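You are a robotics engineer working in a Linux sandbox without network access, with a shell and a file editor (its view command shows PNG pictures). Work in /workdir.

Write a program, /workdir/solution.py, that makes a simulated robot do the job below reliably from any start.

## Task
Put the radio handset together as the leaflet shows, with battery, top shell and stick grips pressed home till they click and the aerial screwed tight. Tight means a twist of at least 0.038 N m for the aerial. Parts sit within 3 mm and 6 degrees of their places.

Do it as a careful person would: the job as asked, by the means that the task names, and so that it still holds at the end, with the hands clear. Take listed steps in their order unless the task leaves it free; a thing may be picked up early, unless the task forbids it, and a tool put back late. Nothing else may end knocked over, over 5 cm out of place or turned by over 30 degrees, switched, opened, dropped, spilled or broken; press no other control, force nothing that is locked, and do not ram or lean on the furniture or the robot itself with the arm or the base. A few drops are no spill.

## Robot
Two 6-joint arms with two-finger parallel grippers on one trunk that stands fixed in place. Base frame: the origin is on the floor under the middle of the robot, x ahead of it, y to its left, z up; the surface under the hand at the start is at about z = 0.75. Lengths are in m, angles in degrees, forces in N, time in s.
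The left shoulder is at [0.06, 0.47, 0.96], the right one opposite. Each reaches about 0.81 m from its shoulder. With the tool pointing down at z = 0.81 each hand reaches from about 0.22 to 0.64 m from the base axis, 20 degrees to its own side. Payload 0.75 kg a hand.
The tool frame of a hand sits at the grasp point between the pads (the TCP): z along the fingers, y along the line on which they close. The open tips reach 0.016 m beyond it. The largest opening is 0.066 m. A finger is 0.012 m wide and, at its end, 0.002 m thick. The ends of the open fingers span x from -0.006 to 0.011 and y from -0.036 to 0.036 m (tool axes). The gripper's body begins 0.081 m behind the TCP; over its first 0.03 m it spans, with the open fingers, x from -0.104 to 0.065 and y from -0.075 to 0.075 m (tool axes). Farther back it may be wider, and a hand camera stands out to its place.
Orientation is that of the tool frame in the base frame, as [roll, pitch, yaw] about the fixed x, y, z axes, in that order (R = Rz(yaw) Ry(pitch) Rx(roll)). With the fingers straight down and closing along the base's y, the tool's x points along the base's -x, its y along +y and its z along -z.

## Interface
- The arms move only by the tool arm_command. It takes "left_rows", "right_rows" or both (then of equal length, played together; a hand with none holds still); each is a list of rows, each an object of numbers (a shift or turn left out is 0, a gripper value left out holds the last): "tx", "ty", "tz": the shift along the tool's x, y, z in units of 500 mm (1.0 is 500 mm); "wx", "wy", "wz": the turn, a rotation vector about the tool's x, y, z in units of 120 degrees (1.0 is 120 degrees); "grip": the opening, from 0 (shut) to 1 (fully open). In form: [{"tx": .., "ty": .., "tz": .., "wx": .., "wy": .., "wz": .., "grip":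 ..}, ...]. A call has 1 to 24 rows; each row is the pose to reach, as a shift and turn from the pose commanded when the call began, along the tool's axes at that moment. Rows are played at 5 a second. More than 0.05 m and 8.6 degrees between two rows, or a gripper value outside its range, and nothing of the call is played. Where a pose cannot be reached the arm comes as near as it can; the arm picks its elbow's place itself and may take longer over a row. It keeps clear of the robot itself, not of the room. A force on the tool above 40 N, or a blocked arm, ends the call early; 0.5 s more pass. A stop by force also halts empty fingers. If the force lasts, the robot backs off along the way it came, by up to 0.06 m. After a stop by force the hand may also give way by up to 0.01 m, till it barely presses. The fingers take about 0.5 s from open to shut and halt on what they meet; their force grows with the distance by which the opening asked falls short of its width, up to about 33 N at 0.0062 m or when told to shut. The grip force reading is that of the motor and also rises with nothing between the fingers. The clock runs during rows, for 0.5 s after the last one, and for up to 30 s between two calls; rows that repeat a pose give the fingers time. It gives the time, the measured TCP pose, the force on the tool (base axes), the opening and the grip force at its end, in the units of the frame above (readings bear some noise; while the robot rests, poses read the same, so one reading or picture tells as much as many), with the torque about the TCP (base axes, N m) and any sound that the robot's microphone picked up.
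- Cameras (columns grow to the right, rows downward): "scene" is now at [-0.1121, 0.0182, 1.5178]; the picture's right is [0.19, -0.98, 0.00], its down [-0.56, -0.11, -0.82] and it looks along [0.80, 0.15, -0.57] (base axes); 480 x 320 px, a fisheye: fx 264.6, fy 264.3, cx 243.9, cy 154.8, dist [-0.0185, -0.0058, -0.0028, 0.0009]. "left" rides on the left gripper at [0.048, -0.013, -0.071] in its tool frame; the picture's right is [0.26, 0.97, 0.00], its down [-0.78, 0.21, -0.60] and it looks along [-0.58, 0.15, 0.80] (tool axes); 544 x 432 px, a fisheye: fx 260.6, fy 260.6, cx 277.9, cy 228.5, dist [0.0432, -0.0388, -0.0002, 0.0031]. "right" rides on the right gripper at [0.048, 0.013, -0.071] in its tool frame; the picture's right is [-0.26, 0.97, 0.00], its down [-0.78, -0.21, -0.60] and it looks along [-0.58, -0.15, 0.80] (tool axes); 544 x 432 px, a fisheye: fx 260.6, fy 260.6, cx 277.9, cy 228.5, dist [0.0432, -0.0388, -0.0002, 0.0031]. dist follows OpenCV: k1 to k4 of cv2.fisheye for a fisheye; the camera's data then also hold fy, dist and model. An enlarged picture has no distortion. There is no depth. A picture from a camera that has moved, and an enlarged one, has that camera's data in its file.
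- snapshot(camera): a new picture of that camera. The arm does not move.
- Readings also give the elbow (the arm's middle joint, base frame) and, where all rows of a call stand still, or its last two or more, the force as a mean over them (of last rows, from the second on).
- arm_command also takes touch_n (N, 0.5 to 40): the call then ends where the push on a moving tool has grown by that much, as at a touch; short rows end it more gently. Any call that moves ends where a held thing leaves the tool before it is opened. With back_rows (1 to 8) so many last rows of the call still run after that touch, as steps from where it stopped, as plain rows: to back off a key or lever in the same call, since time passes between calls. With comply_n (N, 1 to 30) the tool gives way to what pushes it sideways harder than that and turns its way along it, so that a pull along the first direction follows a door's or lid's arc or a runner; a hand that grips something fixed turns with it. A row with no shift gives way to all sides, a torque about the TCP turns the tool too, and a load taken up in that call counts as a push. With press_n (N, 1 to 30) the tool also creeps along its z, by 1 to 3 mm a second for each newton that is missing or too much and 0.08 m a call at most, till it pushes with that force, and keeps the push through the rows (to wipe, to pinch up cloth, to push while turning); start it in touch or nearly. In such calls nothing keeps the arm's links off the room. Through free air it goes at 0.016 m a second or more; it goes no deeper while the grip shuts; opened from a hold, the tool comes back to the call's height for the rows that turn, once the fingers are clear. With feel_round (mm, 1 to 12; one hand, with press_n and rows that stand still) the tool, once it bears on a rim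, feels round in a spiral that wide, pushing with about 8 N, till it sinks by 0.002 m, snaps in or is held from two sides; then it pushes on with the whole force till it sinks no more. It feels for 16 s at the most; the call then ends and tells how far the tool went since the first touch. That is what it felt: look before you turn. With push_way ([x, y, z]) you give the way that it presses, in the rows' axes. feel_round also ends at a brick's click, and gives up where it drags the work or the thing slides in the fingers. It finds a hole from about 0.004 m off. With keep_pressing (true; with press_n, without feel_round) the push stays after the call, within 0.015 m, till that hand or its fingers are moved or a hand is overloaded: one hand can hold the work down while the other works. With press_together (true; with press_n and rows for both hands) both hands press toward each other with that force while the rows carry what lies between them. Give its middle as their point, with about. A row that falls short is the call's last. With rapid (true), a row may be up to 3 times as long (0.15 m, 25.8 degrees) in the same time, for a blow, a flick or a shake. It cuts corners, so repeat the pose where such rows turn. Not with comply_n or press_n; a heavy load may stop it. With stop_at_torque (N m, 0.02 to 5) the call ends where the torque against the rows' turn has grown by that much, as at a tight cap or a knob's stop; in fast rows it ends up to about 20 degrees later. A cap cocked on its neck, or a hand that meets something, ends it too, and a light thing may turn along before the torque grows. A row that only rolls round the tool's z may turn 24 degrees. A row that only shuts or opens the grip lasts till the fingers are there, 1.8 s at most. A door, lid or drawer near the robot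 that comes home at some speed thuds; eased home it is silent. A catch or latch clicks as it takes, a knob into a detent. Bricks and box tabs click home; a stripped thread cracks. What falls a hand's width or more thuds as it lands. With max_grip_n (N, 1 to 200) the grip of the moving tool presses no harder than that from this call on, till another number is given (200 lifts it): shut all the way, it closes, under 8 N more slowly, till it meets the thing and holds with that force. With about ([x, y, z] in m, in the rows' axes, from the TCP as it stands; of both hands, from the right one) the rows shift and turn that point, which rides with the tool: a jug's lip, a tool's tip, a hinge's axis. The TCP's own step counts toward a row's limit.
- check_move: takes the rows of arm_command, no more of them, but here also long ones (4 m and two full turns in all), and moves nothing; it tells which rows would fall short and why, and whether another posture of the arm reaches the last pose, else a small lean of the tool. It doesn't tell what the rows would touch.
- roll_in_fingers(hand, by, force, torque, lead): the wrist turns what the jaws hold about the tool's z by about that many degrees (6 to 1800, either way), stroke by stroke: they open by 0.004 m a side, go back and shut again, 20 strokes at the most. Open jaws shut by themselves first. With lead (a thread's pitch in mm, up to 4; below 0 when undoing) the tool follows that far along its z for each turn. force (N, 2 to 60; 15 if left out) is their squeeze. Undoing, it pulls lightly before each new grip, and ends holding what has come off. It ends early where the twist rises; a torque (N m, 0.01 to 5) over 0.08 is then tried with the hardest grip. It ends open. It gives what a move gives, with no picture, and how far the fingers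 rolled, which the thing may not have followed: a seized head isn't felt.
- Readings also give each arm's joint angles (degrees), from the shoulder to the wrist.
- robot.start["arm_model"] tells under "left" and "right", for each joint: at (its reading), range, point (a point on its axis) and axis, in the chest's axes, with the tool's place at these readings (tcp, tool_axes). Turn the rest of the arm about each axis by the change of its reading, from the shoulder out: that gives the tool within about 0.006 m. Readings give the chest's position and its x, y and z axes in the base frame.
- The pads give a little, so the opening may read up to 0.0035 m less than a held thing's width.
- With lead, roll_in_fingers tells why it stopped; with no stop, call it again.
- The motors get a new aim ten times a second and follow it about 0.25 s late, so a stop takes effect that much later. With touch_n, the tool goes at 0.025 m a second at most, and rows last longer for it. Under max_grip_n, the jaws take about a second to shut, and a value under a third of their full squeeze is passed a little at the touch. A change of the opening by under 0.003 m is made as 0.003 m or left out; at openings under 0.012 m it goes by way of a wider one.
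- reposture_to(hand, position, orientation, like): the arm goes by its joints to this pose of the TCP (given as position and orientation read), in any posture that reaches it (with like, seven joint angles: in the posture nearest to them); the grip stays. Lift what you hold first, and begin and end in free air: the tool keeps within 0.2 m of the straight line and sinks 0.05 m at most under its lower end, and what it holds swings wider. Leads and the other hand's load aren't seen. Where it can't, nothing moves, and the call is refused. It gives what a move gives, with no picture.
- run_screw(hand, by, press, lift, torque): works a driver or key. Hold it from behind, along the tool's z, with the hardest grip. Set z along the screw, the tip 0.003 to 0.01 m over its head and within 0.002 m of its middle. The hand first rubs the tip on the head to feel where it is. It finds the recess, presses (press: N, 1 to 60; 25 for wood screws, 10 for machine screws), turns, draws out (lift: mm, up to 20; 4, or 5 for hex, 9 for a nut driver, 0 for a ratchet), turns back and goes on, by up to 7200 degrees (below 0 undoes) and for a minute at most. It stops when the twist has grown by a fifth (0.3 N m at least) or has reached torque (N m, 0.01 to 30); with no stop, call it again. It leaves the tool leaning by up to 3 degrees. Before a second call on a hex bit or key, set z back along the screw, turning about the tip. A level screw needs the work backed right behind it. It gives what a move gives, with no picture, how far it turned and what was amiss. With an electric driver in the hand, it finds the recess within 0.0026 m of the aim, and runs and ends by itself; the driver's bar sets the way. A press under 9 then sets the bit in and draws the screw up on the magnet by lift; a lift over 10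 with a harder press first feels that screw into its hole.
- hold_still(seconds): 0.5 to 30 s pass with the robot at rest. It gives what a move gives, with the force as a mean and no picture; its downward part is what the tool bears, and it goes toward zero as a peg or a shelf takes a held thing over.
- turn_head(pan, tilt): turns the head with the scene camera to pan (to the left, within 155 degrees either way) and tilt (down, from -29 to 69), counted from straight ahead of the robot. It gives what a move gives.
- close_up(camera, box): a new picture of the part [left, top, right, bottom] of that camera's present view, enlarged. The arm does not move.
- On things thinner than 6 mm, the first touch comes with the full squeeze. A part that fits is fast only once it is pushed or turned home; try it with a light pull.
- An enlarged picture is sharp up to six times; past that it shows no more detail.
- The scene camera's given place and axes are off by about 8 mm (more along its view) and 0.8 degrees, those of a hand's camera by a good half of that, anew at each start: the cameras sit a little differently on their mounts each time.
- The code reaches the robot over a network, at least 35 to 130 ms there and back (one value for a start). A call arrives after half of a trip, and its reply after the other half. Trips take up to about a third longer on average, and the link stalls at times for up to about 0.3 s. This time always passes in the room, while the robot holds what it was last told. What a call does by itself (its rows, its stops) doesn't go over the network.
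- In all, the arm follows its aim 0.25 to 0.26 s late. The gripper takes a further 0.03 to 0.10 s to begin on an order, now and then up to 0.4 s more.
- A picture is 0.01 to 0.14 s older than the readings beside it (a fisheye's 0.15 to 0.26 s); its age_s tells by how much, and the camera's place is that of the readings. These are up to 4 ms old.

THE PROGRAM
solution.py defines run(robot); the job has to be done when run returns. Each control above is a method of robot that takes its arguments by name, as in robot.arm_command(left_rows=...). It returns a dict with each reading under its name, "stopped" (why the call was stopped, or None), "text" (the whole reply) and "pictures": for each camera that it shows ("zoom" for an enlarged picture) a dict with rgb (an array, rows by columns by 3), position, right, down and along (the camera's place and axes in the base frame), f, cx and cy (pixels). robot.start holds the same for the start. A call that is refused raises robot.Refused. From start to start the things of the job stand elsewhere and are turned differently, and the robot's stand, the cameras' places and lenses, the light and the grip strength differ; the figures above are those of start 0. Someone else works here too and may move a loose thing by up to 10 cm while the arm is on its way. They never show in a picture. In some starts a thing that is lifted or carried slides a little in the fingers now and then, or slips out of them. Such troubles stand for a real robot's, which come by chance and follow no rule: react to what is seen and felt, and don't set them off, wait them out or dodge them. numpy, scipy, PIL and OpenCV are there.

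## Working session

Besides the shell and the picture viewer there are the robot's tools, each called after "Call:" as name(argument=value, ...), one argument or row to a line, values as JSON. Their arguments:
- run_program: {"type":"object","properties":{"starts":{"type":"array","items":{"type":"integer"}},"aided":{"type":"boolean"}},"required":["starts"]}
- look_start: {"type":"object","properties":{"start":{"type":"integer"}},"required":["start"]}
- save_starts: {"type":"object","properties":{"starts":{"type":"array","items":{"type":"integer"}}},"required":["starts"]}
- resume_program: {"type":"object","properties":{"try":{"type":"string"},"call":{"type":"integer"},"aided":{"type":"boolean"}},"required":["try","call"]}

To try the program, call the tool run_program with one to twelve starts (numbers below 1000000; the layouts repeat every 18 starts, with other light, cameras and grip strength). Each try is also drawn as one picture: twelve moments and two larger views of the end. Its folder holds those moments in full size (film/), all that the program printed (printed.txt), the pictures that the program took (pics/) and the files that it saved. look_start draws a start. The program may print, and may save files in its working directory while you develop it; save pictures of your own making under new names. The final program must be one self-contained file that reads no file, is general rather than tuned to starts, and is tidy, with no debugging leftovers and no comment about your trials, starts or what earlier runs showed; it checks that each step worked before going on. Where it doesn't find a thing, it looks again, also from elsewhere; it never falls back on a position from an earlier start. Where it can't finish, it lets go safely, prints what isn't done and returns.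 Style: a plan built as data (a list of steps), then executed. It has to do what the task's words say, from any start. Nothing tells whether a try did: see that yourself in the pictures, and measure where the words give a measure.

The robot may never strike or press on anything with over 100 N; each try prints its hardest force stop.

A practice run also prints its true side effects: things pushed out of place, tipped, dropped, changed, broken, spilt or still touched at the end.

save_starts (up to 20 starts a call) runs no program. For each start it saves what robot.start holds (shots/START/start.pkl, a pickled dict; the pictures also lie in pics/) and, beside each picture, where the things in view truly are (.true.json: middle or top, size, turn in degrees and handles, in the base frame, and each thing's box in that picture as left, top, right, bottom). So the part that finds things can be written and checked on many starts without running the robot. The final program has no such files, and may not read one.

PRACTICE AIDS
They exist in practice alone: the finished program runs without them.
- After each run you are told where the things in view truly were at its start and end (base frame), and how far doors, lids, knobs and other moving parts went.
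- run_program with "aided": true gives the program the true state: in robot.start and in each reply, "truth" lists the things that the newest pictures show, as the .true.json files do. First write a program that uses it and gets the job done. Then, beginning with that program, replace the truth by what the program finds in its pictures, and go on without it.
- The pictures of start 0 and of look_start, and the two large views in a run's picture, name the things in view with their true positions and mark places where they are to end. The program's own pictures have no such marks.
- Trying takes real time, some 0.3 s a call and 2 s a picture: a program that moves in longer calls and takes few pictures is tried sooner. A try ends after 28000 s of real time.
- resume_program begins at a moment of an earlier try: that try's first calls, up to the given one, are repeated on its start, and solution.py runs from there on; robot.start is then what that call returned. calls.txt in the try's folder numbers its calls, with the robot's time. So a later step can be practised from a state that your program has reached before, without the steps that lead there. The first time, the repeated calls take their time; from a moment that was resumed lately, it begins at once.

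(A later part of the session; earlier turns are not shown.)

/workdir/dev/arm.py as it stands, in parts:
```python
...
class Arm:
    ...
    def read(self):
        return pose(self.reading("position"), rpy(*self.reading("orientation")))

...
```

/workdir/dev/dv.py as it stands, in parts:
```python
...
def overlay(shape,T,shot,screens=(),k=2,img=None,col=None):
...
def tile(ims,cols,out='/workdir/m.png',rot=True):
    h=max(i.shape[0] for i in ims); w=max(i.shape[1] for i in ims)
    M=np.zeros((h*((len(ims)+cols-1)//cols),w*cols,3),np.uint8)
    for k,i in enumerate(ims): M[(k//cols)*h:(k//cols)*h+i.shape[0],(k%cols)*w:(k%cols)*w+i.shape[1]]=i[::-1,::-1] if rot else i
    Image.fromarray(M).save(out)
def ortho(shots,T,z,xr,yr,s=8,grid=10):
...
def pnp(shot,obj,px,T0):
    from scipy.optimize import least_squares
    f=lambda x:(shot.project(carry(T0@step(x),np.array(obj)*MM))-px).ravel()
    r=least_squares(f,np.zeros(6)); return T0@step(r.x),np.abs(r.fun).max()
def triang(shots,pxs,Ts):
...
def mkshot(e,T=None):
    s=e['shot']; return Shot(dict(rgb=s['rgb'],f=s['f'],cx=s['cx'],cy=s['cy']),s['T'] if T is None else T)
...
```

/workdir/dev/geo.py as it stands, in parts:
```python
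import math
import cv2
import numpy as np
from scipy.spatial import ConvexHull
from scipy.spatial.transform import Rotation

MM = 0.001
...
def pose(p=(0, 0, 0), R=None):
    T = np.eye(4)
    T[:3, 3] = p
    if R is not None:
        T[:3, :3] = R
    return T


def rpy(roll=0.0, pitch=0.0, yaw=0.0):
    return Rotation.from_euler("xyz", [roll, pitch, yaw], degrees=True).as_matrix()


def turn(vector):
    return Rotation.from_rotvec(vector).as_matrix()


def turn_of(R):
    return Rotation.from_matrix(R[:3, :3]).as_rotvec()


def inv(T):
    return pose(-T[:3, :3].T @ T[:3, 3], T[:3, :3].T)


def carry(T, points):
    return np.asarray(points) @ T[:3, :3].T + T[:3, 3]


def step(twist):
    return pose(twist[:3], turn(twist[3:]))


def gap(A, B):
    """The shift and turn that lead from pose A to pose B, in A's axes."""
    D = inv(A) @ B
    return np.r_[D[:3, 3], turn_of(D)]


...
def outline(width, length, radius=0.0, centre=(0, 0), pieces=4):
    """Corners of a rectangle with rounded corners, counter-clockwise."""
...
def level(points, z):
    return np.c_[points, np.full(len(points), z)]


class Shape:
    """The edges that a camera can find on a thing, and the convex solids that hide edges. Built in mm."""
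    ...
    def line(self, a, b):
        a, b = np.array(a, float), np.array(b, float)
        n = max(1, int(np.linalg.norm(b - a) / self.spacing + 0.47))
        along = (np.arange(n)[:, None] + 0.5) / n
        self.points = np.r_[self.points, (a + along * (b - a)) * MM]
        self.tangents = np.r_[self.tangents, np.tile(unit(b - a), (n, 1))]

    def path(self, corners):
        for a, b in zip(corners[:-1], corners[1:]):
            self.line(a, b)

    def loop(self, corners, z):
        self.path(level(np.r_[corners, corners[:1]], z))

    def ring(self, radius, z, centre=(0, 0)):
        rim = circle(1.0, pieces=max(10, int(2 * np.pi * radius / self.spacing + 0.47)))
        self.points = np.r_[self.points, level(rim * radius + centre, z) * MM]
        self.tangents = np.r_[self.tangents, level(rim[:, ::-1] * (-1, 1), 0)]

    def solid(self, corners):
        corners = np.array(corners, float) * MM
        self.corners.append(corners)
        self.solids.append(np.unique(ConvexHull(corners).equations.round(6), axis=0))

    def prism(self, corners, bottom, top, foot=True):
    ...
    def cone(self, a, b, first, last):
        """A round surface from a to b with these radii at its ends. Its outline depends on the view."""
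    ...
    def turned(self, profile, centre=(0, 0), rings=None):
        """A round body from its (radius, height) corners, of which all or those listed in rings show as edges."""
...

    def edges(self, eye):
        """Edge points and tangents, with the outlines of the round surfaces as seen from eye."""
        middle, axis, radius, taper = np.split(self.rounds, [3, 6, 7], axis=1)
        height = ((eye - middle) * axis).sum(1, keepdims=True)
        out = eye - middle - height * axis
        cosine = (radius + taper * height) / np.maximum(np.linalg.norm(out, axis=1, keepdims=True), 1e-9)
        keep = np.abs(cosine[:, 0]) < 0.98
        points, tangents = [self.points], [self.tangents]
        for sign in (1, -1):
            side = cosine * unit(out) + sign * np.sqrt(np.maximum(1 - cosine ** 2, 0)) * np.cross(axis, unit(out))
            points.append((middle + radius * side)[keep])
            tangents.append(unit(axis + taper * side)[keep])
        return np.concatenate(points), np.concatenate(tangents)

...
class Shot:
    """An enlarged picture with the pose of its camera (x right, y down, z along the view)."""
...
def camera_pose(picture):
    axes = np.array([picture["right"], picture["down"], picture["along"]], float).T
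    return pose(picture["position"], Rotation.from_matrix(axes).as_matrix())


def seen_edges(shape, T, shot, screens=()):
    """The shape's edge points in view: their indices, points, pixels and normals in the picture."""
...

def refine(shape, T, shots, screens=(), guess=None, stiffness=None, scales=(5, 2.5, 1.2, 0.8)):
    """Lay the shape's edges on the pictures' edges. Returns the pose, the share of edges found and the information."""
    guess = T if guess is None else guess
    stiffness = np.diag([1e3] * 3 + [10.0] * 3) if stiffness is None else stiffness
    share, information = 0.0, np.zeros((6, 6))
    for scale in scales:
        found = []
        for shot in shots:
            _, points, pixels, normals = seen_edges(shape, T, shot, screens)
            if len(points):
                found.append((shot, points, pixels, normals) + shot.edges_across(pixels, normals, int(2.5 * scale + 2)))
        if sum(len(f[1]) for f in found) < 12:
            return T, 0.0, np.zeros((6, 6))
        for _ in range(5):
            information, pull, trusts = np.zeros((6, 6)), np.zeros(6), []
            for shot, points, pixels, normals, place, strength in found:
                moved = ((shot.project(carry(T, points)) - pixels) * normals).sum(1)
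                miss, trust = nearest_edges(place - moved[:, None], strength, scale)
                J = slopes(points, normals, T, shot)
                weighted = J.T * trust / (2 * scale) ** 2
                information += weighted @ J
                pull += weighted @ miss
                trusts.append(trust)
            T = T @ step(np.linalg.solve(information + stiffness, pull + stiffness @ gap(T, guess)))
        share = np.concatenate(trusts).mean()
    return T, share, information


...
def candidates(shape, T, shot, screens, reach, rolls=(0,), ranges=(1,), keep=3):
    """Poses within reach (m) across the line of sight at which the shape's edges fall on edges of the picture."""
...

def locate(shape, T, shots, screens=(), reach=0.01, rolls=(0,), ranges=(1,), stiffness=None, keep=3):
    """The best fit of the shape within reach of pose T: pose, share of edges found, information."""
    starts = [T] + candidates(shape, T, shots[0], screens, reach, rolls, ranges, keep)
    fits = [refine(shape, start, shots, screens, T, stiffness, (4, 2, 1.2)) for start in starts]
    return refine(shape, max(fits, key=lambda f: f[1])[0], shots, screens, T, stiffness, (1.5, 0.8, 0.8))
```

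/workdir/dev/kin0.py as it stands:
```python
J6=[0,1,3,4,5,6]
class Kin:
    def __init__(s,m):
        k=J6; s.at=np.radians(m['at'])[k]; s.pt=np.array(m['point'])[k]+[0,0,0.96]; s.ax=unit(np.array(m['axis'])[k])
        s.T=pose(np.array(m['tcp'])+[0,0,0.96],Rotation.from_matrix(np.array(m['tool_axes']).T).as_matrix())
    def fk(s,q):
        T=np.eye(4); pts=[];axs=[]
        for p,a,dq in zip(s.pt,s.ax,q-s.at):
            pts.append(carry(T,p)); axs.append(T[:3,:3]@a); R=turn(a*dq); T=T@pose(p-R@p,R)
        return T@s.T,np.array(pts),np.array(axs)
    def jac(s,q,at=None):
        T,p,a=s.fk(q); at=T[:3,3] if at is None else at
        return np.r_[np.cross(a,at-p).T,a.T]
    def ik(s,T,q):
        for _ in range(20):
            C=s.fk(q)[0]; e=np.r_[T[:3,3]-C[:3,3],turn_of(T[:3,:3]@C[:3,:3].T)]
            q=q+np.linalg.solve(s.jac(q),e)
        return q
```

View /workdir/m.png

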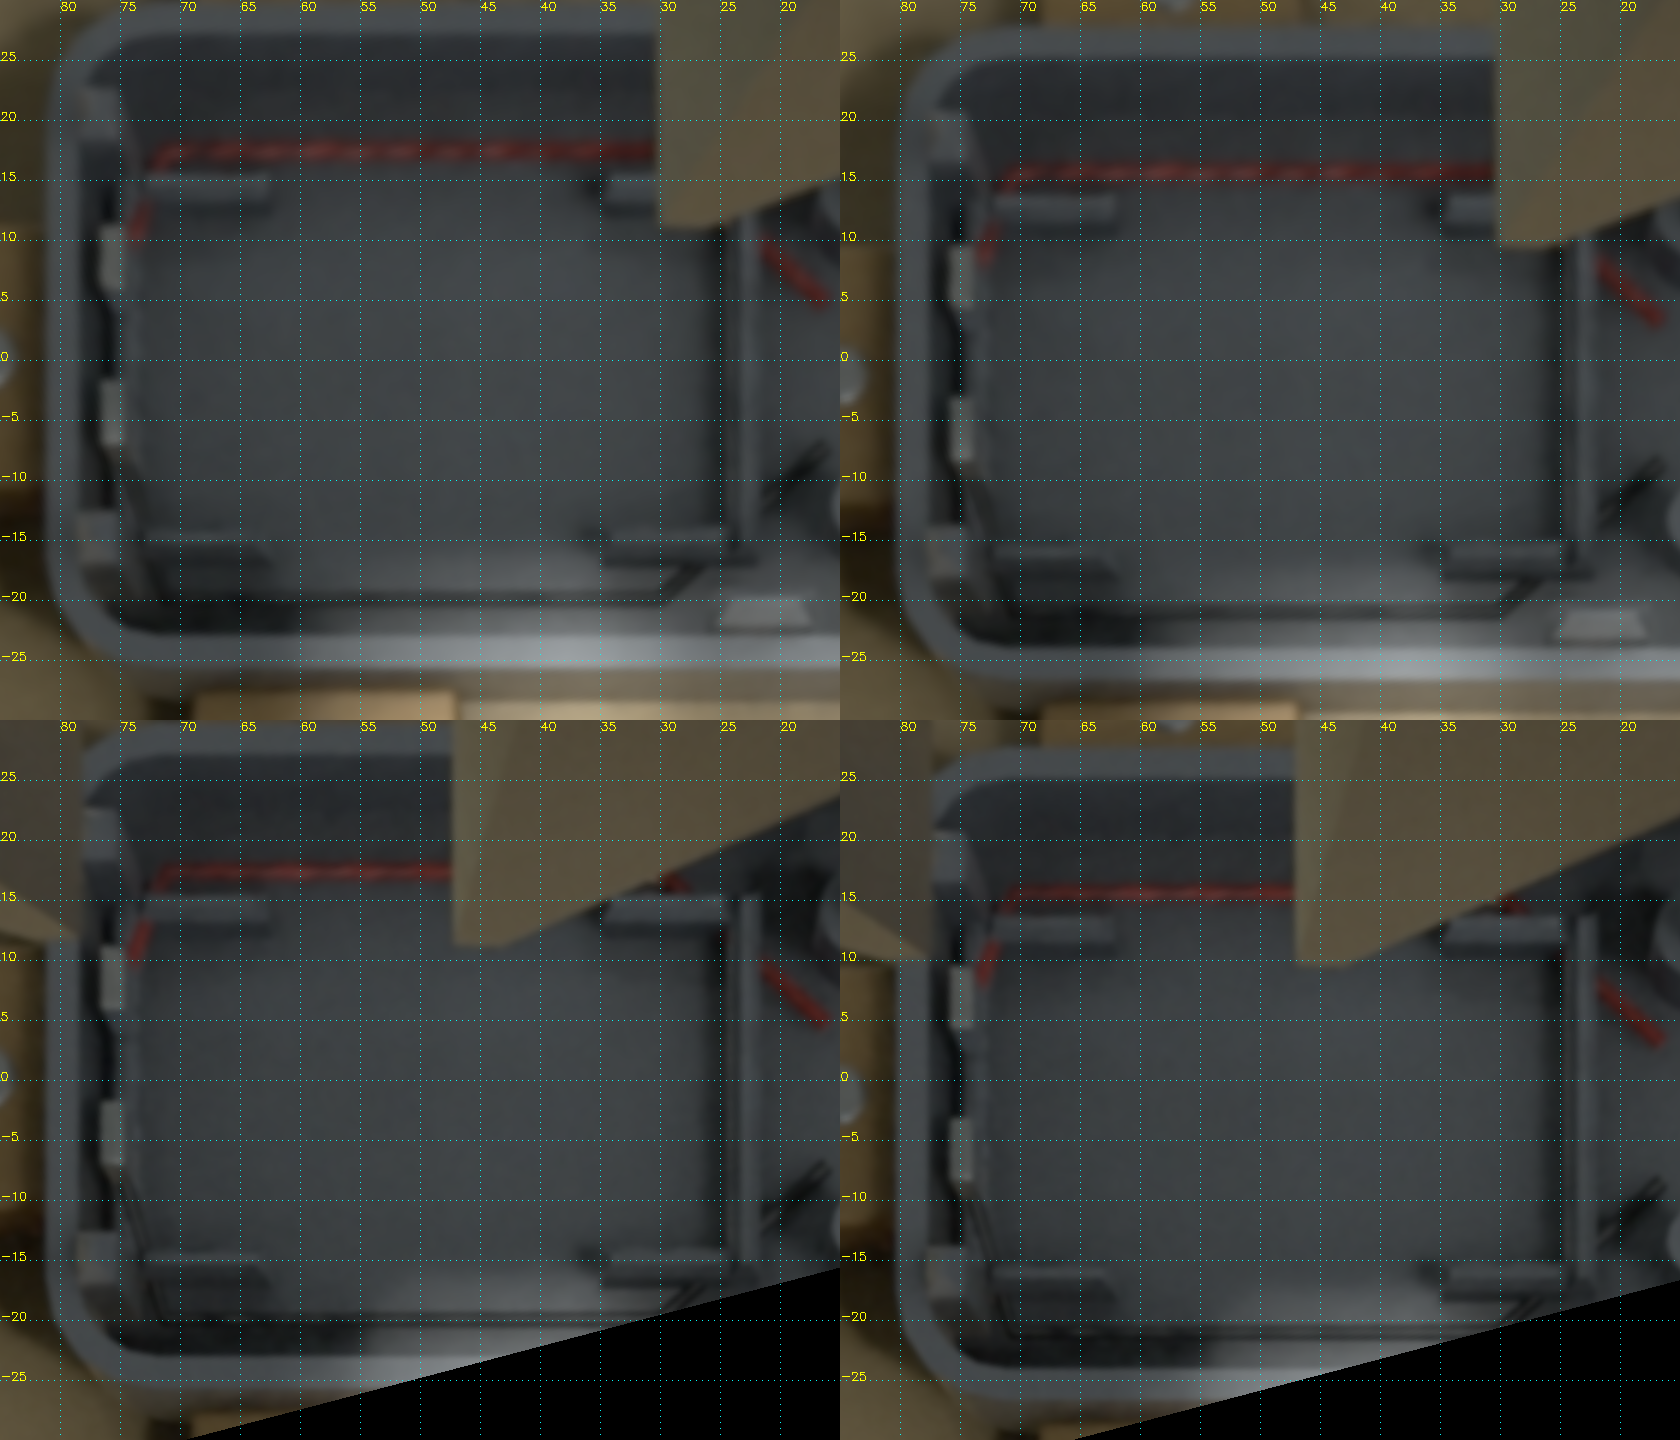

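```bash
cd /workdir/dev; mkdir -p old; cp geo.py arm.py old/; mv t[0-9]*.py e[1-5].py kin0.py lib0.py old/ 2>/dev/null
python3 - <<'E'
s=open('geo.py').read()
s=s.replace('''import math
import cv2
''','''import math
from dataclasses import dataclass, field

import cv2
''').replace('''from scipy.spatial import ConvexHull
''','''from scipy.optimize import least_squares
from scipy.spatial import ConvexHull
''')
s=s.replace('''    def edges(self, eye):''','''    def add(self, other, T):
        """Take in another shape that stands at pose T."""
        self.points = np.r_[self.points, carry(T, other.points)]
        self.tangents = np.r_[self.tangents, other.tangents @ T[:3, :3].T]
        middle, axis, sizes = np.split(other.rounds, [3, 6], axis=1)
        self.rounds = np.r_[self.rounds, np.c_[carry(T, middle), axis @ T[:3, :3].T, sizes]]
        self.corners += [carry(T, corners) for corners in other.corners]
        self.solids += [planes @ inv(T) for planes in other.solids]
        return self

    def edges(self, eye):''')
old=s[s.index("def locate("):]
new='''def shaken(shape, fit, shots, screens, guess, stiffness):
    """The best of a fit and of fits begun beside it, in the directions that the pictures tell least about."""
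    T, _, information = fit
    size = np.r_[1, 1, 1, [1 / np.ptp(shape.points, axis=0).max()] * 3]
    values, ways = np.linalg.eigh((information + stiffness) * np.outer(size, size))
    spread = math.sqrt(sum(len(seen_edges(shape, T, shot, screens)[0]) for shot in shots))
    nudges = [sign * min(spread / math.sqrt(value), 0.008) * way * size for value, way in zip(values[:3], ways.T) for sign in (1, -1)]
    return max([fit] + [refine(shape, T @ step(n), shots, screens, guess, stiffness, (2, 1.2)) for n in nudges], key=lambda f: f[1])


def locate(shape, T, shots, screens=(), reach=0.01, rolls=(0,), ranges=(1,), stiffness=LOOSE, keep=3):
    """The best fit of the shape within reach of pose T: pose, share of edges found, information."""
    starts = [T] + candidates(shape, T, shots[0], screens, reach, rolls, ranges, keep)
    fits = [refine(shape, start, shots, screens, T, stiffness, scales) for start in starts for scales in ((6, 3, 1.2), (2, 1.2))]
    fit = shaken(shape, max(fits, key=lambda f: f[1]), shots, screens, T, stiffness)
    return refine(shape, fit[0], shots, screens, T, stiffness, (1.2, 0.9))
'''
s=s.replace(old,new)
s=s.replace('''def refine(shape, T, shots, screens=(), guess=None, stiffness=None, scales=(5, 2.5, 1.2, 0.8)):''','''def belief(shift, tilt, spin=None):
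    """How firmly a fit is held to its guess, from the errors expected in mm and degrees."""
    return np.diag(1 / np.r_[np.broadcast_to(shift, 3) * MM, np.radians(np.r_[np.broadcast_to(tilt, 2), tilt if spin is None else spin])] ** 2)


LOOSE = belief(30, 20)


def refine(shape, T, shots, screens=(), guess=None, stiffness=LOOSE, scales=(5, 2.5, 1.2, 0.8)):''').replace('''    stiffness = np.diag([1e3] * 3 + [10.0] * 3) if stiffness is None else stiffness
''','')
open('geo.py','w').write(s)
E
cat > shapes.py <<'E'
from geo import *


# ---------------------------------------------------------------- the parts, in mm, turned as the leaflet shows them

BOARD = outline(250, 520, centre=(-10, 0))
BOARD_HEIGHT = 14
TABLE = 0.75


def board_shape():
    shape = Shape(8)
    shape.prism(BOARD, -BOARD_HEIGHT, 0, foot=False)
    return shape


def lower_shell_shape():
    """The lower shell between the blocks that hold it on the board."""
    shape = Shape(2)
    outer, inner = outline(54, 160, 9.1), outline(48.9, 154.9, 6.5)
    for k in range(len(outer)):
        wall = np.array([outer[k - 1], outer[k], inner[k], inner[k - 1]])
        shape.solid(np.r_[level(wall, 0), level(wall, 13.7)])
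    shape.solid(np.r_[level(inner, 0), level(inner, 2.8)])
    for corners, z in ((outer, 13.7), (inner, 13.7), (inner, 2.8), (outer, 0)):
        shape.loop(corners, z)
    for side in (1, -1):
        for centre, size in [((side * 33.3, y), (10.9, 21.7)) for y in (57.9, 0, -57.9)] + [((0, side * 86.2), (21.7, 10.9))]:
            shape.prism(outline(*size, centre=centre), 0, 8.45)
            shape.ring(2.2, 9, centre)
        shape.turned([(4, 2.8), (4, 10.8), (1.96, 10.8), (1.96, 15.75)], (side * 13, -21 + side * 34))
        shape.turned([(3, 2.8), (3, 10.8)], (-side * 13, -21 + side * 34))
        for y in (29.2, 67.6):
            shape.prism(outline(1.85, 9.5, centre=(side * 14.5, y)), 2.8, 6.7)
        for y in (22, -66):
            shape.prism(outline(3.4, 8.1, centre=(side * 22.7, y)), 2.8, 16)
    shape.prism(outline(30.8, 2.5, centre=(0, 23)), 2.8, 6.7)
    shape.turned([(4.45, 2.8), (4.45, 25.3), (2, 25.3), (2, 33.8)], (0, -69))
    return shape


def battery_shape():
    shape = Shape(1.5)
    core = outline(24, 42.8, centre=(0, -1.6))
    shape.solid(np.concatenate([level(outline(24 + 2 * r, 42.8 + 2 * r, r, (0, -1.6), 2), 8.5 + side * z)
                                for r, z in ((1, 7.5), (0.7, 8.2), (0.01, 8.5)) for side in (1, -1)]))
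    for k in range(4):
        for a, b in (((*core[k - 1], 1), (*core[k], 1)), ((*core[k - 1], 16), (*core[k], 16)), ((*core[k], 1), (*core[k], 16))):
            shape.cone(a, b, 1, 1)
    shape.line((-12, 11.85, 17), (12, 11.85, 17))
    shape.path([(-12.8, 11.85, 16.8), (-12.8, 20.6, 16.8), (12.8, 20.6, 16.8), (12.8, 11.85, 16.8)])
    for x, radius in ((-6.3, 2.9), (6.3, 3.7)):
        shape.add(round_shape([(radius, 20.8), (radius, 24)], rings=(1,), spacing=1.5), pose((x * MM, 0, 8.5 * MM), rpy(-90)))
    return shape


def circuit_board_shape():
    shape = Shape(1.5)
    shape.prism(outline(38, 80, 2.66, pieces=2), 0, 1.6, foot=False)
    for side in (1, -1):
        centre = (0, side * 22.95)
        shape.ring(2.24, 1.6, (side * 13, side * 34))
        shape.prism(outline(15.2, 15.2, centre=centre), 1.6, 11.8, foot=False)
        shape.prism(outline(3.8, 9.75, centre=(-9.5, centre[1])), 2.3, 10.95)
        shape.ring(4.96, 12.1, centre)
        shape.turned([(2.2, 14.5), (2.2, 28.25), (1.3, 29.15)], centre, rings=(1, 2))
    shape.prism(outline(6.8, 6.8), 1.6, 4.1)
    shape.turned([(2, 4.1), (2, 10.2)])
    shape.prism(outline(5, 18, centre=(13.45, 0)), 1.6, 3.3, foot=False)
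    shape.turned([(2.5, 1.6), (2.5, 9.1)], (-13.95, -12))
    return shape


def top_shell_shape():
    shape = Shape(2)
    shape.prism(outline(54, 160, 9), 0, 14)
    shape.loop(outline(29.9, 56, centre=(0, 45.2)), 14)
    for y in (2, -44):
        shape.ring(9.9, 14.5, (0, y))
        shape.ring(6.15, 14.5, (0, y))
    shape.ring(6.35, 14, (0, -21))
    shape.ring(2.5, 14, (0, -69))
    return shape


def round_shape(profile, rings=None, spacing=1.0):
    shape = Shape(spacing)
    shape.turned(profile, rings=rings)
    return shape


def leaflet_shape():
    """A card folded like a tent."""
    shape = Shape(8)
    face = [(-96, -210, 0), (0, -210, 265), (0, 210, 265), (-96, 210, 0)]
    shape.path(face + face[:1])
    shape.solid(face + [(96, -210, 0), (96, 210, 0)])
    return shape


# ---------------------------------------------------------------- the hand, in mm in the tool frame

OPENING = 0.066
PAD = np.array([2.9, 0, 13.8]) * MM
FINGER_TIP = np.array([(8.2, -0.1, 16.45), (-1.65, -0.15, 16.3), (-1.6, 1.5, 17.5), (7.9, 1.5, 17.5)])
FINGER_WAIST = np.array([(15.35, 3.95, -21.7), (-15.2, 3.6, -21.7), (-15, 18.4, -21.7), (15.75, 18.4, -21.7)])
FINGER_WINDOW = np.array([(-5.45, 3.8, -21.7), (1.9, 1.7, -1.2), (5.85, 3.8, -21.7)])
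HAND_BODY = [((-36, 36), (-77, 77), (-135, -80)), ((-105, -36), (-26, 26), (-150, -78)), ((28, 67), (-32, 32), (-115, -58)),
             ((-45, 45), (-45, 45), (-220, -135))]


def fingers_shape(opening):
    shape = Shape(1)
    root = 2 * FINGER_WAIST - FINGER_TIP
    for side in (1, -1):
        tip, waist, window, far = ((p + (0, opening / MM / 2, 0)) * (1, side, 1) for p in (FINGER_TIP, FINGER_WAIST, FINGER_WINDOW, root))
        shape.solid(np.r_[tip, far])
        shape.path([waist[1], tip[1], tip[0], tip[3], waist[3]])
        shape.path(window)
    return shape


def finger_points(opening):
    """Points on the outside of both fingers."""
    corners = [FINGER_TIP + share * (FINGER_WAIST - FINGER_TIP) for share in np.r_[0:0.5:0.1, 0.5:2.5:0.25]]
    points = np.concatenate([c + share * (np.roll(c, 1, 0) - c) for c in corners for share in (0, 0.33, 0.67)])
    points[:, 1] = np.minimum(points[:, 1], 30) + opening / MM / 2
    return np.r_[points, points * (1, -1, 1)] * MM


def body_points():
    """Points on the outside of the gripper's body and wrist."""
    points = []
    for box in HAND_BODY:
        grid = np.stack(np.meshgrid(*[np.linspace(a, b, int((b - a) / 14) + 2) for a, b in box]), -1).reshape(-1, 3)
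        points.append(grid[((grid == np.min(box, 1)) | (grid == np.max(box, 1))).any(1)])
    return np.concatenate(points) * MM
E
cat > dv2.py <<'E'
from dv import *
from shapes import *
BUTTON=round_shape([(7.5,0.2),(7.5,1.7),(5.75,1.8),(5.75,6.8),(5.75,16.8),(4.5,18)])
GRIP=round_shape([(4.65,0),(4.65,8.9),(7.5,8.9),(7.5,16.45),(6,18)])
AERIAL=round_shape([(5.9,0),(5.9,21.6),(2.9,25.9),(2,25.9),(2,111),(3.3,111),(3.3,115.5),(0.9,117)],rings=(0,3,5,6))
E
cat > t16.py <<'E'
from dv2 import *
import time
L=pickle.load(open('../runs/012_start1/log.pkl','rb'))['log']
L2=pickle.load(open('../runs/014_start1/log.pkl','rb'))['log']
ims=[]; rng=np.random.default_rng(0)
for name,s,T,es in (('top',top_shell_shape(),pose([0.407,-0.226,0.764],rpy(0,0,14.5)),L[15:21]),('bat',battery_shape(),pose([0.305,0.21,0.764],rpy(0,0,121)),L2[:7]),('pcb',circuit_board_shape(),pose([0.4,0.17,0.772]),L[:8])):
    for e in es:
        sh=mkshot(e); M=sh.T@inv(e['mount']@step(e['errors'][2])); scr=[(fingers_shape(0.066),M,0.001)]
        out=[]; t=time.time()
        for k in range(4):
            P,share,_=locate(s,T@step(rng.normal(size=6)*([0.002]*3+[0.05]*3)),[sh],scr,reach=0.008); out.append(np.r_[gap(T,P)*([1e3]*3+[57.3]*3),share])
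        out=np.array(out); print(name,np.median(out,0).round(2),'spread',np.ptp(out,axis=0).round(2),round((time.time()-t)/4,2))
        if name=='bat': ims.append(overlay(s,P,sh,scr,k=0.9))
tile(ims,4)
E
python3 t16.py
```

```text
top [ 0.09 -0.91 -0.88 -0.27  0.1  -0.02  0.93] spread [0. 0. 0. 0. 0. 0. 0.] 0.11
top [ 0.21 -0.77 -1.13 -0.    0.37  0.05  0.97] spread [0. 0. 0. 0. 0. 0. 0.] 0.11
top [-1.5  -1.3  -1.29 -0.13  0.07  0.03  0.87] spread [0. 0. 0. 0. 0. 0. 0.] 0.14
top [-0.4  -0.32 -1.05 -0.22 -0.39  0.04  0.97] spread [0. 0. 0. 0. 0. 0. 0.] 0.14
top [-0.2  -0.3  -1.23 -0.09 -0.75 -0.04  0.93] spread [0. 0. 0. 0. 0. 0. 0.] 0.11
top [-0.21 -0.43 -1.01 -0.27 -0.89  0.03  0.96] spread [0.01 0.   0.   0.   0.02 0.   0.  ] 0.13
bat [-0.01 -0.42 -0.06 -0.21 -0.66  0.66  0.7 ] spread [0.23 0.19 0.84 1.49 0.1  0.53 0.01] 0.1
bat [-0.8  -0.46 -1.59  0.35  1.1   0.06  0.79] spread [0. 0. 0. 0. 0. 0. 0.] 0.13
bat [ 0.34  0.12 -0.65  1.13  0.26 -0.04  0.68] spread [0.03 0.02 0.11 0.21 0.04 0.08 0.  ] 0.09
bat [ 0.05  0.11 -0.84 -0.57 -0.23  0.26  0.72] spread [0.01 0.   0.01 0.   0.04 0.01 0.  ] 0.11
bat [ 0.07 -0.09 -0.56 -0.91 -0.15  0.2   0.75] spread [0.51 0.16 0.63 2.76 1.72 0.3  0.05] 0.09
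bat [ 0.19 -0.17 -0.63  1.27 -0.64  0.48  0.77] spread [0.09 0.22 0.5  0.69 0.11 0.02 0.01] 0.1
bat [-0.6   0.01 -0.22  0.85 -0.12  0.53  0.69] spread [0. 0. 0. 0. 0. 0. 0.] 0.14
pcb [ 1.18 -0.28 -0.62 -0.07 -0.26 -0.01  0.77] spread [0. 0. 0. 0. 0. 0. 0.] 0.14
pcb [ 0.18  0.3  -0.92  0.12 -0.02 -0.16  0.77] spread [0. 0. 0. 0. 0. 0. 0.] 0.19
pcb [ 0.26 -0.33 -0.6  -0.02 -0.22 -0.1   0.81] spread [0. 0. 0. 0. 0. 0. 0.] 0.15
pcb [ 0.3  -0.28  0.03 -0.06 -0.15  0.01  0.84] spread [0. 0. 0. 0. 0. 0. 0.] 0.19
pcb [-0.14 -0.03 -0.43 -0.25 -0.17  0.04  0.79] spread [0. 0. 0. 0. 0. 0. 0.] 0.16
pcb [ 0.75  0.43 -0.64 -0.15 -0.06  0.02  0.82] spread [0. 0. 0. 0. 0. 0. 0.] 0.15
pcb [ 0.49  0.47 -0.47 -0.12 -0.17 -0.06  0.77] spread [0. 0. 0. 0. 0. 0. 0.] 0.2
pcb [ 0.83  0.41 -0.98  0.09 -0.02 -0.08  0.87] spread [0. 0. 0. 0. 0. 0. 0.] 0.17
```

View /workdir/m.png

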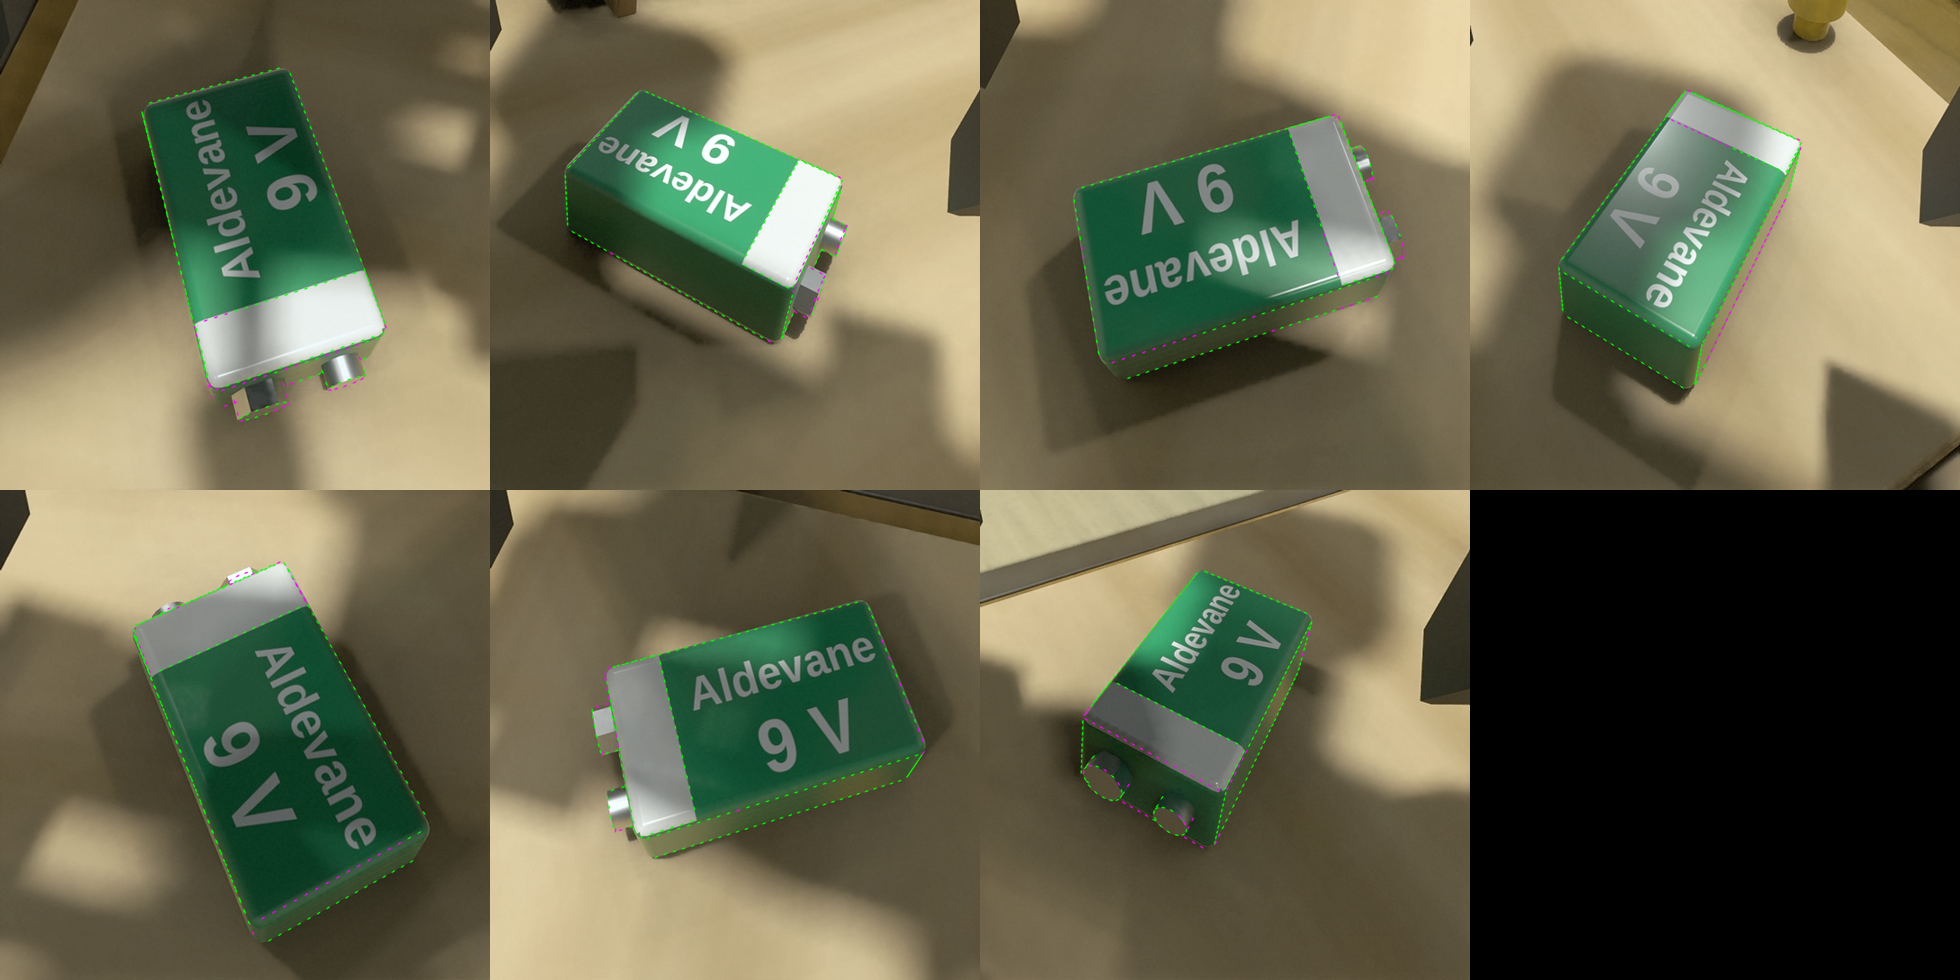

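```bash
cd /workdir/dev; python3 - <<'E'
from dv2 import *
L=pickle.load(open('../runs/012_start1/log.pkl','rb'))['log']
L2=pickle.load(open('../runs/014_start1/log.pkl','rb'))['log']
T=pose([0.365,0,0.764])
tile([ortho([mkshot(L[i])],T,0,(-120,-20),(-240,-90),5,10) for i in (16,17)]+[ortho([mkshot(L2[i])],T,0,(-120,-20),(-240,-90),5,10) for i in (34,43)],2,rot=False)
E
cat > arm.py <<'E'
from shapes import *


# ---------------------------------------------------------------- arms

def about(axis, angle):
    """Turns about the y (1) or z (2) axis, for one angle or many."""
    a, b = (axis + 1) % 3, (axis + 2) % 3
    R = np.zeros(np.shape(angle) + (3, 3))
    R[..., axis, axis] = 1
    R[..., a, a] = R[..., b, b] = np.cos(angle)
    R[..., b, a] = np.sin(angle)
    R[..., a, b] = -R[..., b, a]
    return R


class Linkage:
    """Kinematics of one arm: base turn, shoulder, elbow and a three-joint wrist."""

    def __init__(self, model, chest):
        point, at = np.array(model["point"]), np.radians(model["at"])
        upper = point[3] - point[1]
        outward = about(2, at[0] * model["axis"][0][2])[:, 0]
        self.shoulder = point[1] + chest
        self.upper, self.fore = np.linalg.norm(upper), np.linalg.norm(point[5] - point[3])
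        self.hand = np.linalg.norm(model["tcp"] - point[5])
        self.bend = math.atan2(upper @ outward, upper[2]) - at[1]

    def forward(self, q):
        base = about(2, q[0])
        fore = base @ about(1, q[1] + q[2])
        R = fore @ about(2, q[3]) @ about(1, q[4]) @ about(2, q[5])
        elbow = self.shoulder + base @ about(1, q[1] + self.bend)[:, 2] * self.upper
        return pose(elbow + fore[:, 2] * self.fore + R[:, 2] * self.hand, R)

    def wrist(self, T):
        return T[..., :3, 3] - self.hand * T[..., :3, 2] - self.shoulder

    def inverse(self, T):
        """Joint angles for one pose or many."""
        x, y, z = np.moveaxis(self.wrist(T), -1, 0)
        cosine = (x * x + y * y + z * z - self.upper ** 2 - self.fore ** 2) / (2 * self.upper * self.fore)
        base, elbow = np.arctan2(y, x), np.arccos(np.clip(cosine, -1, 1))
        lift = np.arctan2(np.hypot(x, y), z) - np.arctan2(self.fore * np.sin(elbow), self.upper + self.fore * np.cos(elbow))
        M = about(1, -lift - elbow) @ about(2, -base) @ T[..., :3, :3]
        return np.stack([base, lift - self.bend, elbow + self.bend, np.arctan2(M[..., 1, 2], M[..., 0, 2]),
                         np.arccos(np.clip(M[..., 2, 2], -1, 1)), np.arctan2(M[..., 2, 1], -M[..., 2, 0])], -1)


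def lens_pixels(lens, T, points):
    """Where points fall in the full fisheye picture of a camera at pose T."""
    local = carry(inv(T), np.atleast_2d(points))
    radius = np.maximum(np.hypot(local[:, 0], local[:, 1]), 1e-9)
    angle = np.arctan2(radius, local[:, 2])
    bent = angle * (1 + sum(k * angle ** (2 * n + 2) for n, k in enumerate(lens["dist"])))
    return local[:, :2] * (bent / radius)[:, None] * (lens["f"], lens["fy"]) + (lens["cx"], lens["cy"])


def eased(rows):
    """Shares of a way, one for each row, slower at both ends."""
    speeds = [0.5] + [1.0] * int(rows - 0.001) + [0.5, 0.2] if rows > 0.5 else [1.0, 0.5] if rows > 0.1 else [1.0]
    return np.cumsum(speeds) / sum(speeds)


class Rig:
    """The robot and its latest readings."""

    def __init__(self, robot):
        self.robot, self.reply, self.clicks = robot, robot.start, 0
        self.arms = [Arm(self, "left"), Arm(self, "right")]

    def call(self, name, **arguments):
        self.reply = getattr(self.robot, name)(**arguments)
        self.clicks += self.reply["text"].count("click")
        return self.reply

    def enlarge(self, camera, T, points, margin):
        """An enlarged picture round the points, from a camera believed to be at pose T."""
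        lens = self.robot.start["pictures"][camera]
        size = np.array(lens["rgb"].shape[1::-1])
        pixels = np.clip(lens_pixels(lens, T, points), 0, size)
        half = np.maximum(np.ptp(pixels, axis=0) / 2 + margin, 40)
        middle = np.clip((pixels.min(0) + pixels.max(0)) / 2, 40, size - 40)
        box = np.r_[np.maximum(middle - half, 0), np.minimum(middle + half, size)]
        return self.robot.close_up(camera=camera, box=[int(v) for v in box])["pictures"]["zoom"]


FRICTION = np.radians([0.3, 0.75, 0.48, 0.2, 0.13, 0.27])
STIFFNESS = np.array([70, 265, 227, 40, 37, 25])
FINE_JOINTS = [1, 3, 4, 5]


class Arm:
    """One arm, moved by its joint angles, with friction and the errors of its readings allowed for."""

    def __init__(self, rig, side):
        start = rig.robot.start
        self.rig, self.side = rig, side
        self.linkage = Linkage(start["arm_model"][side], np.array(start["chest position"]))
        self.aim, self.opening = self.read(), OPENING
        self.mount = inv(self.aim) @ camera_pose(start["pictures"][side])
        self.errors, self.sightings = np.zeros((3, 6)), []
        self.bias, self.friction = np.zeros(6), FRICTION.copy()
        self.doubt = np.diag(np.r_[np.full(6, 0.01), 0.3 * FRICTION]) ** 2

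    def reading(self, name):
        return self.rig.reply[f"{self.side}_{name}"]

    def read(self):
        return pose(self.reading("position"), rpy(*self.reading("orientation")))

    @property
    def q(self):
        return self.linkage.inverse(self.read())

    @property
    def tool(self):
        return self.tool_at(self.q)

    @property
    def camera(self):
        return self.tool @ self.mount @ step(self.errors[2])

    def tool_at(self, q):
        return step(self.errors[0]) @ self.linkage.forward(q + self.errors[1])

    def joints_for(self, T):
        return self.linkage.inverse(inv(step(self.errors[0])) @ T) - self.errors[1]

    def calibrate(self, seen, fixture):
        """Fit the errors of the arm's foot, joints and camera to all sightings of the fixture."""
        self.sightings.append((self.q, inv(self.camera) @ seen))
        expected = np.r_[[0.012] * 3, [0.015] * 3, [0.03] * 6, [0.0003] * 3, [0.003] * 3]

        def misses(scaled):
            foot, joints, camera = (scaled * expected).reshape(3, 6)
            before, after = step(foot), self.mount @ step(camera)
            gaps = [gap(fixture, before @ self.linkage.forward(q + joints) @ after @ view) for q, view in self.sightings]
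            return np.r_[np.ravel(np.array(gaps) / ([0.0005] * 3 + [0.005] * 3)), scaled]

        self.errors = (least_squares(misses, self.errors.ravel() / expected, loss="soft_l1", f_scale=2).x * expected).reshape(3, 6)

    def look(self, points, margin=12):
        """An enlarged picture round the points from the hand's camera."""
        return Shot(self.rig.enlarge(self.side, self.camera, points, margin), self.camera)

    def send(self, commands, **options):
        """Play joint commands as rows. Returns whether all of them were played."""
        poses, last = [], self.aim
        for q in commands:
            goal = self.linkage.forward(q)
            change = gap(last, goal)
            n = int(max(np.linalg.norm(change[:3]) / 0.049, np.linalg.norm(change[3:]) / math.radians(8.5))) + 1
            poses += [last @ step(change * (k + 1) / n) for k in range(n)]
            last = goal
        return all(self.play(poses[first:first + 24], **options) for first in range(0, len(poses), 24))

    def play(self, poses, **options):
        rows = [dict(zip(("tx", "ty", "tz", "wx", "wy", "wz"), (gap(self.aim, T) * ([2] * 3 + [1.5 / np.pi] * 3)).round(7).tolist()),
                     grip=self.opening / OPENING) for T in poses]
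        stopped = self.rig.call("arm_command", **{self.side + "_rows": rows}, **options)["stopped"]
        self.aim = self.read() if stopped else poses[-1]
        return not stopped

    def grip(self, opening, **options):
        self.opening = min(opening, OPENING)
        self.play([self.aim] * 2, **options)
        return self.reading("width")

    def follow(self, path, free=True):
        """Go through the joint angles of path. Each joint is led by its friction and ends unloaded."""
        start = at = self.q
        way, commands = np.zeros(6), []
        for q in path:
            way, at = np.where(np.abs(q - at) > 0.0002, np.sign(q - at), way), q
            commands.append(q + self.bias + way * self.friction)
        done = self.send(commands + commands[-1:] * 2 + [at + self.bias])
        if done and free:
            self.learn(at, way, np.linalg.norm(at - start))
        return done

    def learn(self, goal, way, travel):
        """Update the joints' bias and friction from where they came to rest."""
        read, q = self.read(), self.q
        spread = self.linkage.inverse(np.array([read @ step(d) for d in np.diag([0.0003] * 3 + [0.002] * 3)])) - q
        noise = spread.T @ spread + np.diag(np.where(way, 0.0005, 1.0) ** 2)
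        self.doubt[:6, :6] += np.eye(6) * ((0.004 * travel) ** 2 + 0.0001 ** 2)
        H = np.c_[np.eye(6), np.diag(way)]
        gain = self.doubt @ H.T @ np.linalg.inv(H @ self.doubt @ H.T + noise)
        change = gain @ np.clip(goal - q, -0.015, 0.015)
        self.bias, self.friction = self.bias + change[:6], np.clip(self.friction + change[6:], 0.4 * FRICTION, 2 * FRICTION)
        self.doubt -= gain @ H @ self.doubt

    def line(self, T, pace=1.0, start=None):
        """Joint angles that take the tool along a straight line to T, one for each row."""
        first, last = self.q if start is None else start, self.joints_for(T)
        A = self.tool_at(first)
        swing = turn_of(inv(A) @ T @ pose(R=about(2, first[5] - last[5])))
        rows = max(np.linalg.norm(T[:3, 3] - A[:3, 3]) / 0.04, (np.linalg.norm(swing) + abs(last[5] - first[5])) / 0.14) / pace
        shares = eased(rows)
        path = self.joints_for(np.array([pose(A[:3, 3] + s * (T[:3, 3] - A[:3, 3]), A[:3, :3] @ turn(s * swing)) for s in shares]))
        path[:, 5] = first[5] + shares * (last[5] - first[5])
        return list(path)

    def jacobian(self, q, point):
        """How a point of the tool frame shifts, and the tool turns, for each joint."""
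        T = self.tool_at(q)
        others = [self.tool_at(q + d) for d in np.eye(6) * 1e-5]
        return np.array([np.r_[carry(U, point) - carry(T, point), turn_of(U @ inv(T))] for U in others]).T / 1e-5

    def finely(self, T, point):
        """Joint angles that bring a point of the tool frame to its place at pose T, leaving the coarsest joints at rest."""
        q, weights = self.q, np.array([1, 1, 1, 0.01, 0.01, 0.04])
        for _ in range(3):
            at = self.tool_at(q)
            miss = np.r_[carry(T, point) - carry(at, point), turn_of(T @ inv(at))]
            q[FINE_JOINTS] += np.linalg.lstsq(self.jacobian(q, point)[:, FINE_JOINTS] * weights[:, None], miss * weights, rcond=None)[0]
        return q

    def miss(self, T, point):
        return carry(T, point) - carry(self.tool, point)

    def nudge(self, T, point, free=True):
        q = self.q
        goal = self.finely(T, point)
        return self.follow([q + s * (goal - q) for s in eased(np.linalg.norm(self.miss(T, point)) / 0.008)], free)

    def settle(self, T, point, tolerance):
        """Bring a point of the tool frame to its place at pose T, the height three times less exactly."""
        for _ in range(5):
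            if np.linalg.norm(self.miss(T, point) * (1, 1, 1 / 3)) < tolerance:
                break
            self.nudge(T, point)

    def push(self, q, point, forces):
        """Bear straight down through a point of the tool frame, with one of the forces in each row."""
        lead = -self.jacobian(q, point)[2] / STIFFNESS
        return self.send([q + self.bias + lead * force for force in forces])
E
sed -i 's/shape.prism(outline(54, 160, 9), 0, 14)/shape.prism(outline(54, 160, 9), 0, 13.6)/; s/centre=(0, 45.2)), 14)/centre=(0, 45.2)), 13.6)/; s/, 14.5, (0, y))/, 14.1, (0, y))/; s/shape.ring(6.35, 14,/shape.ring(6.35, 13.6,/; s/shape.ring(2.5, 14,/shape.ring(2.5, 13.6,/' shapes.py
```

```text
(no output)
```

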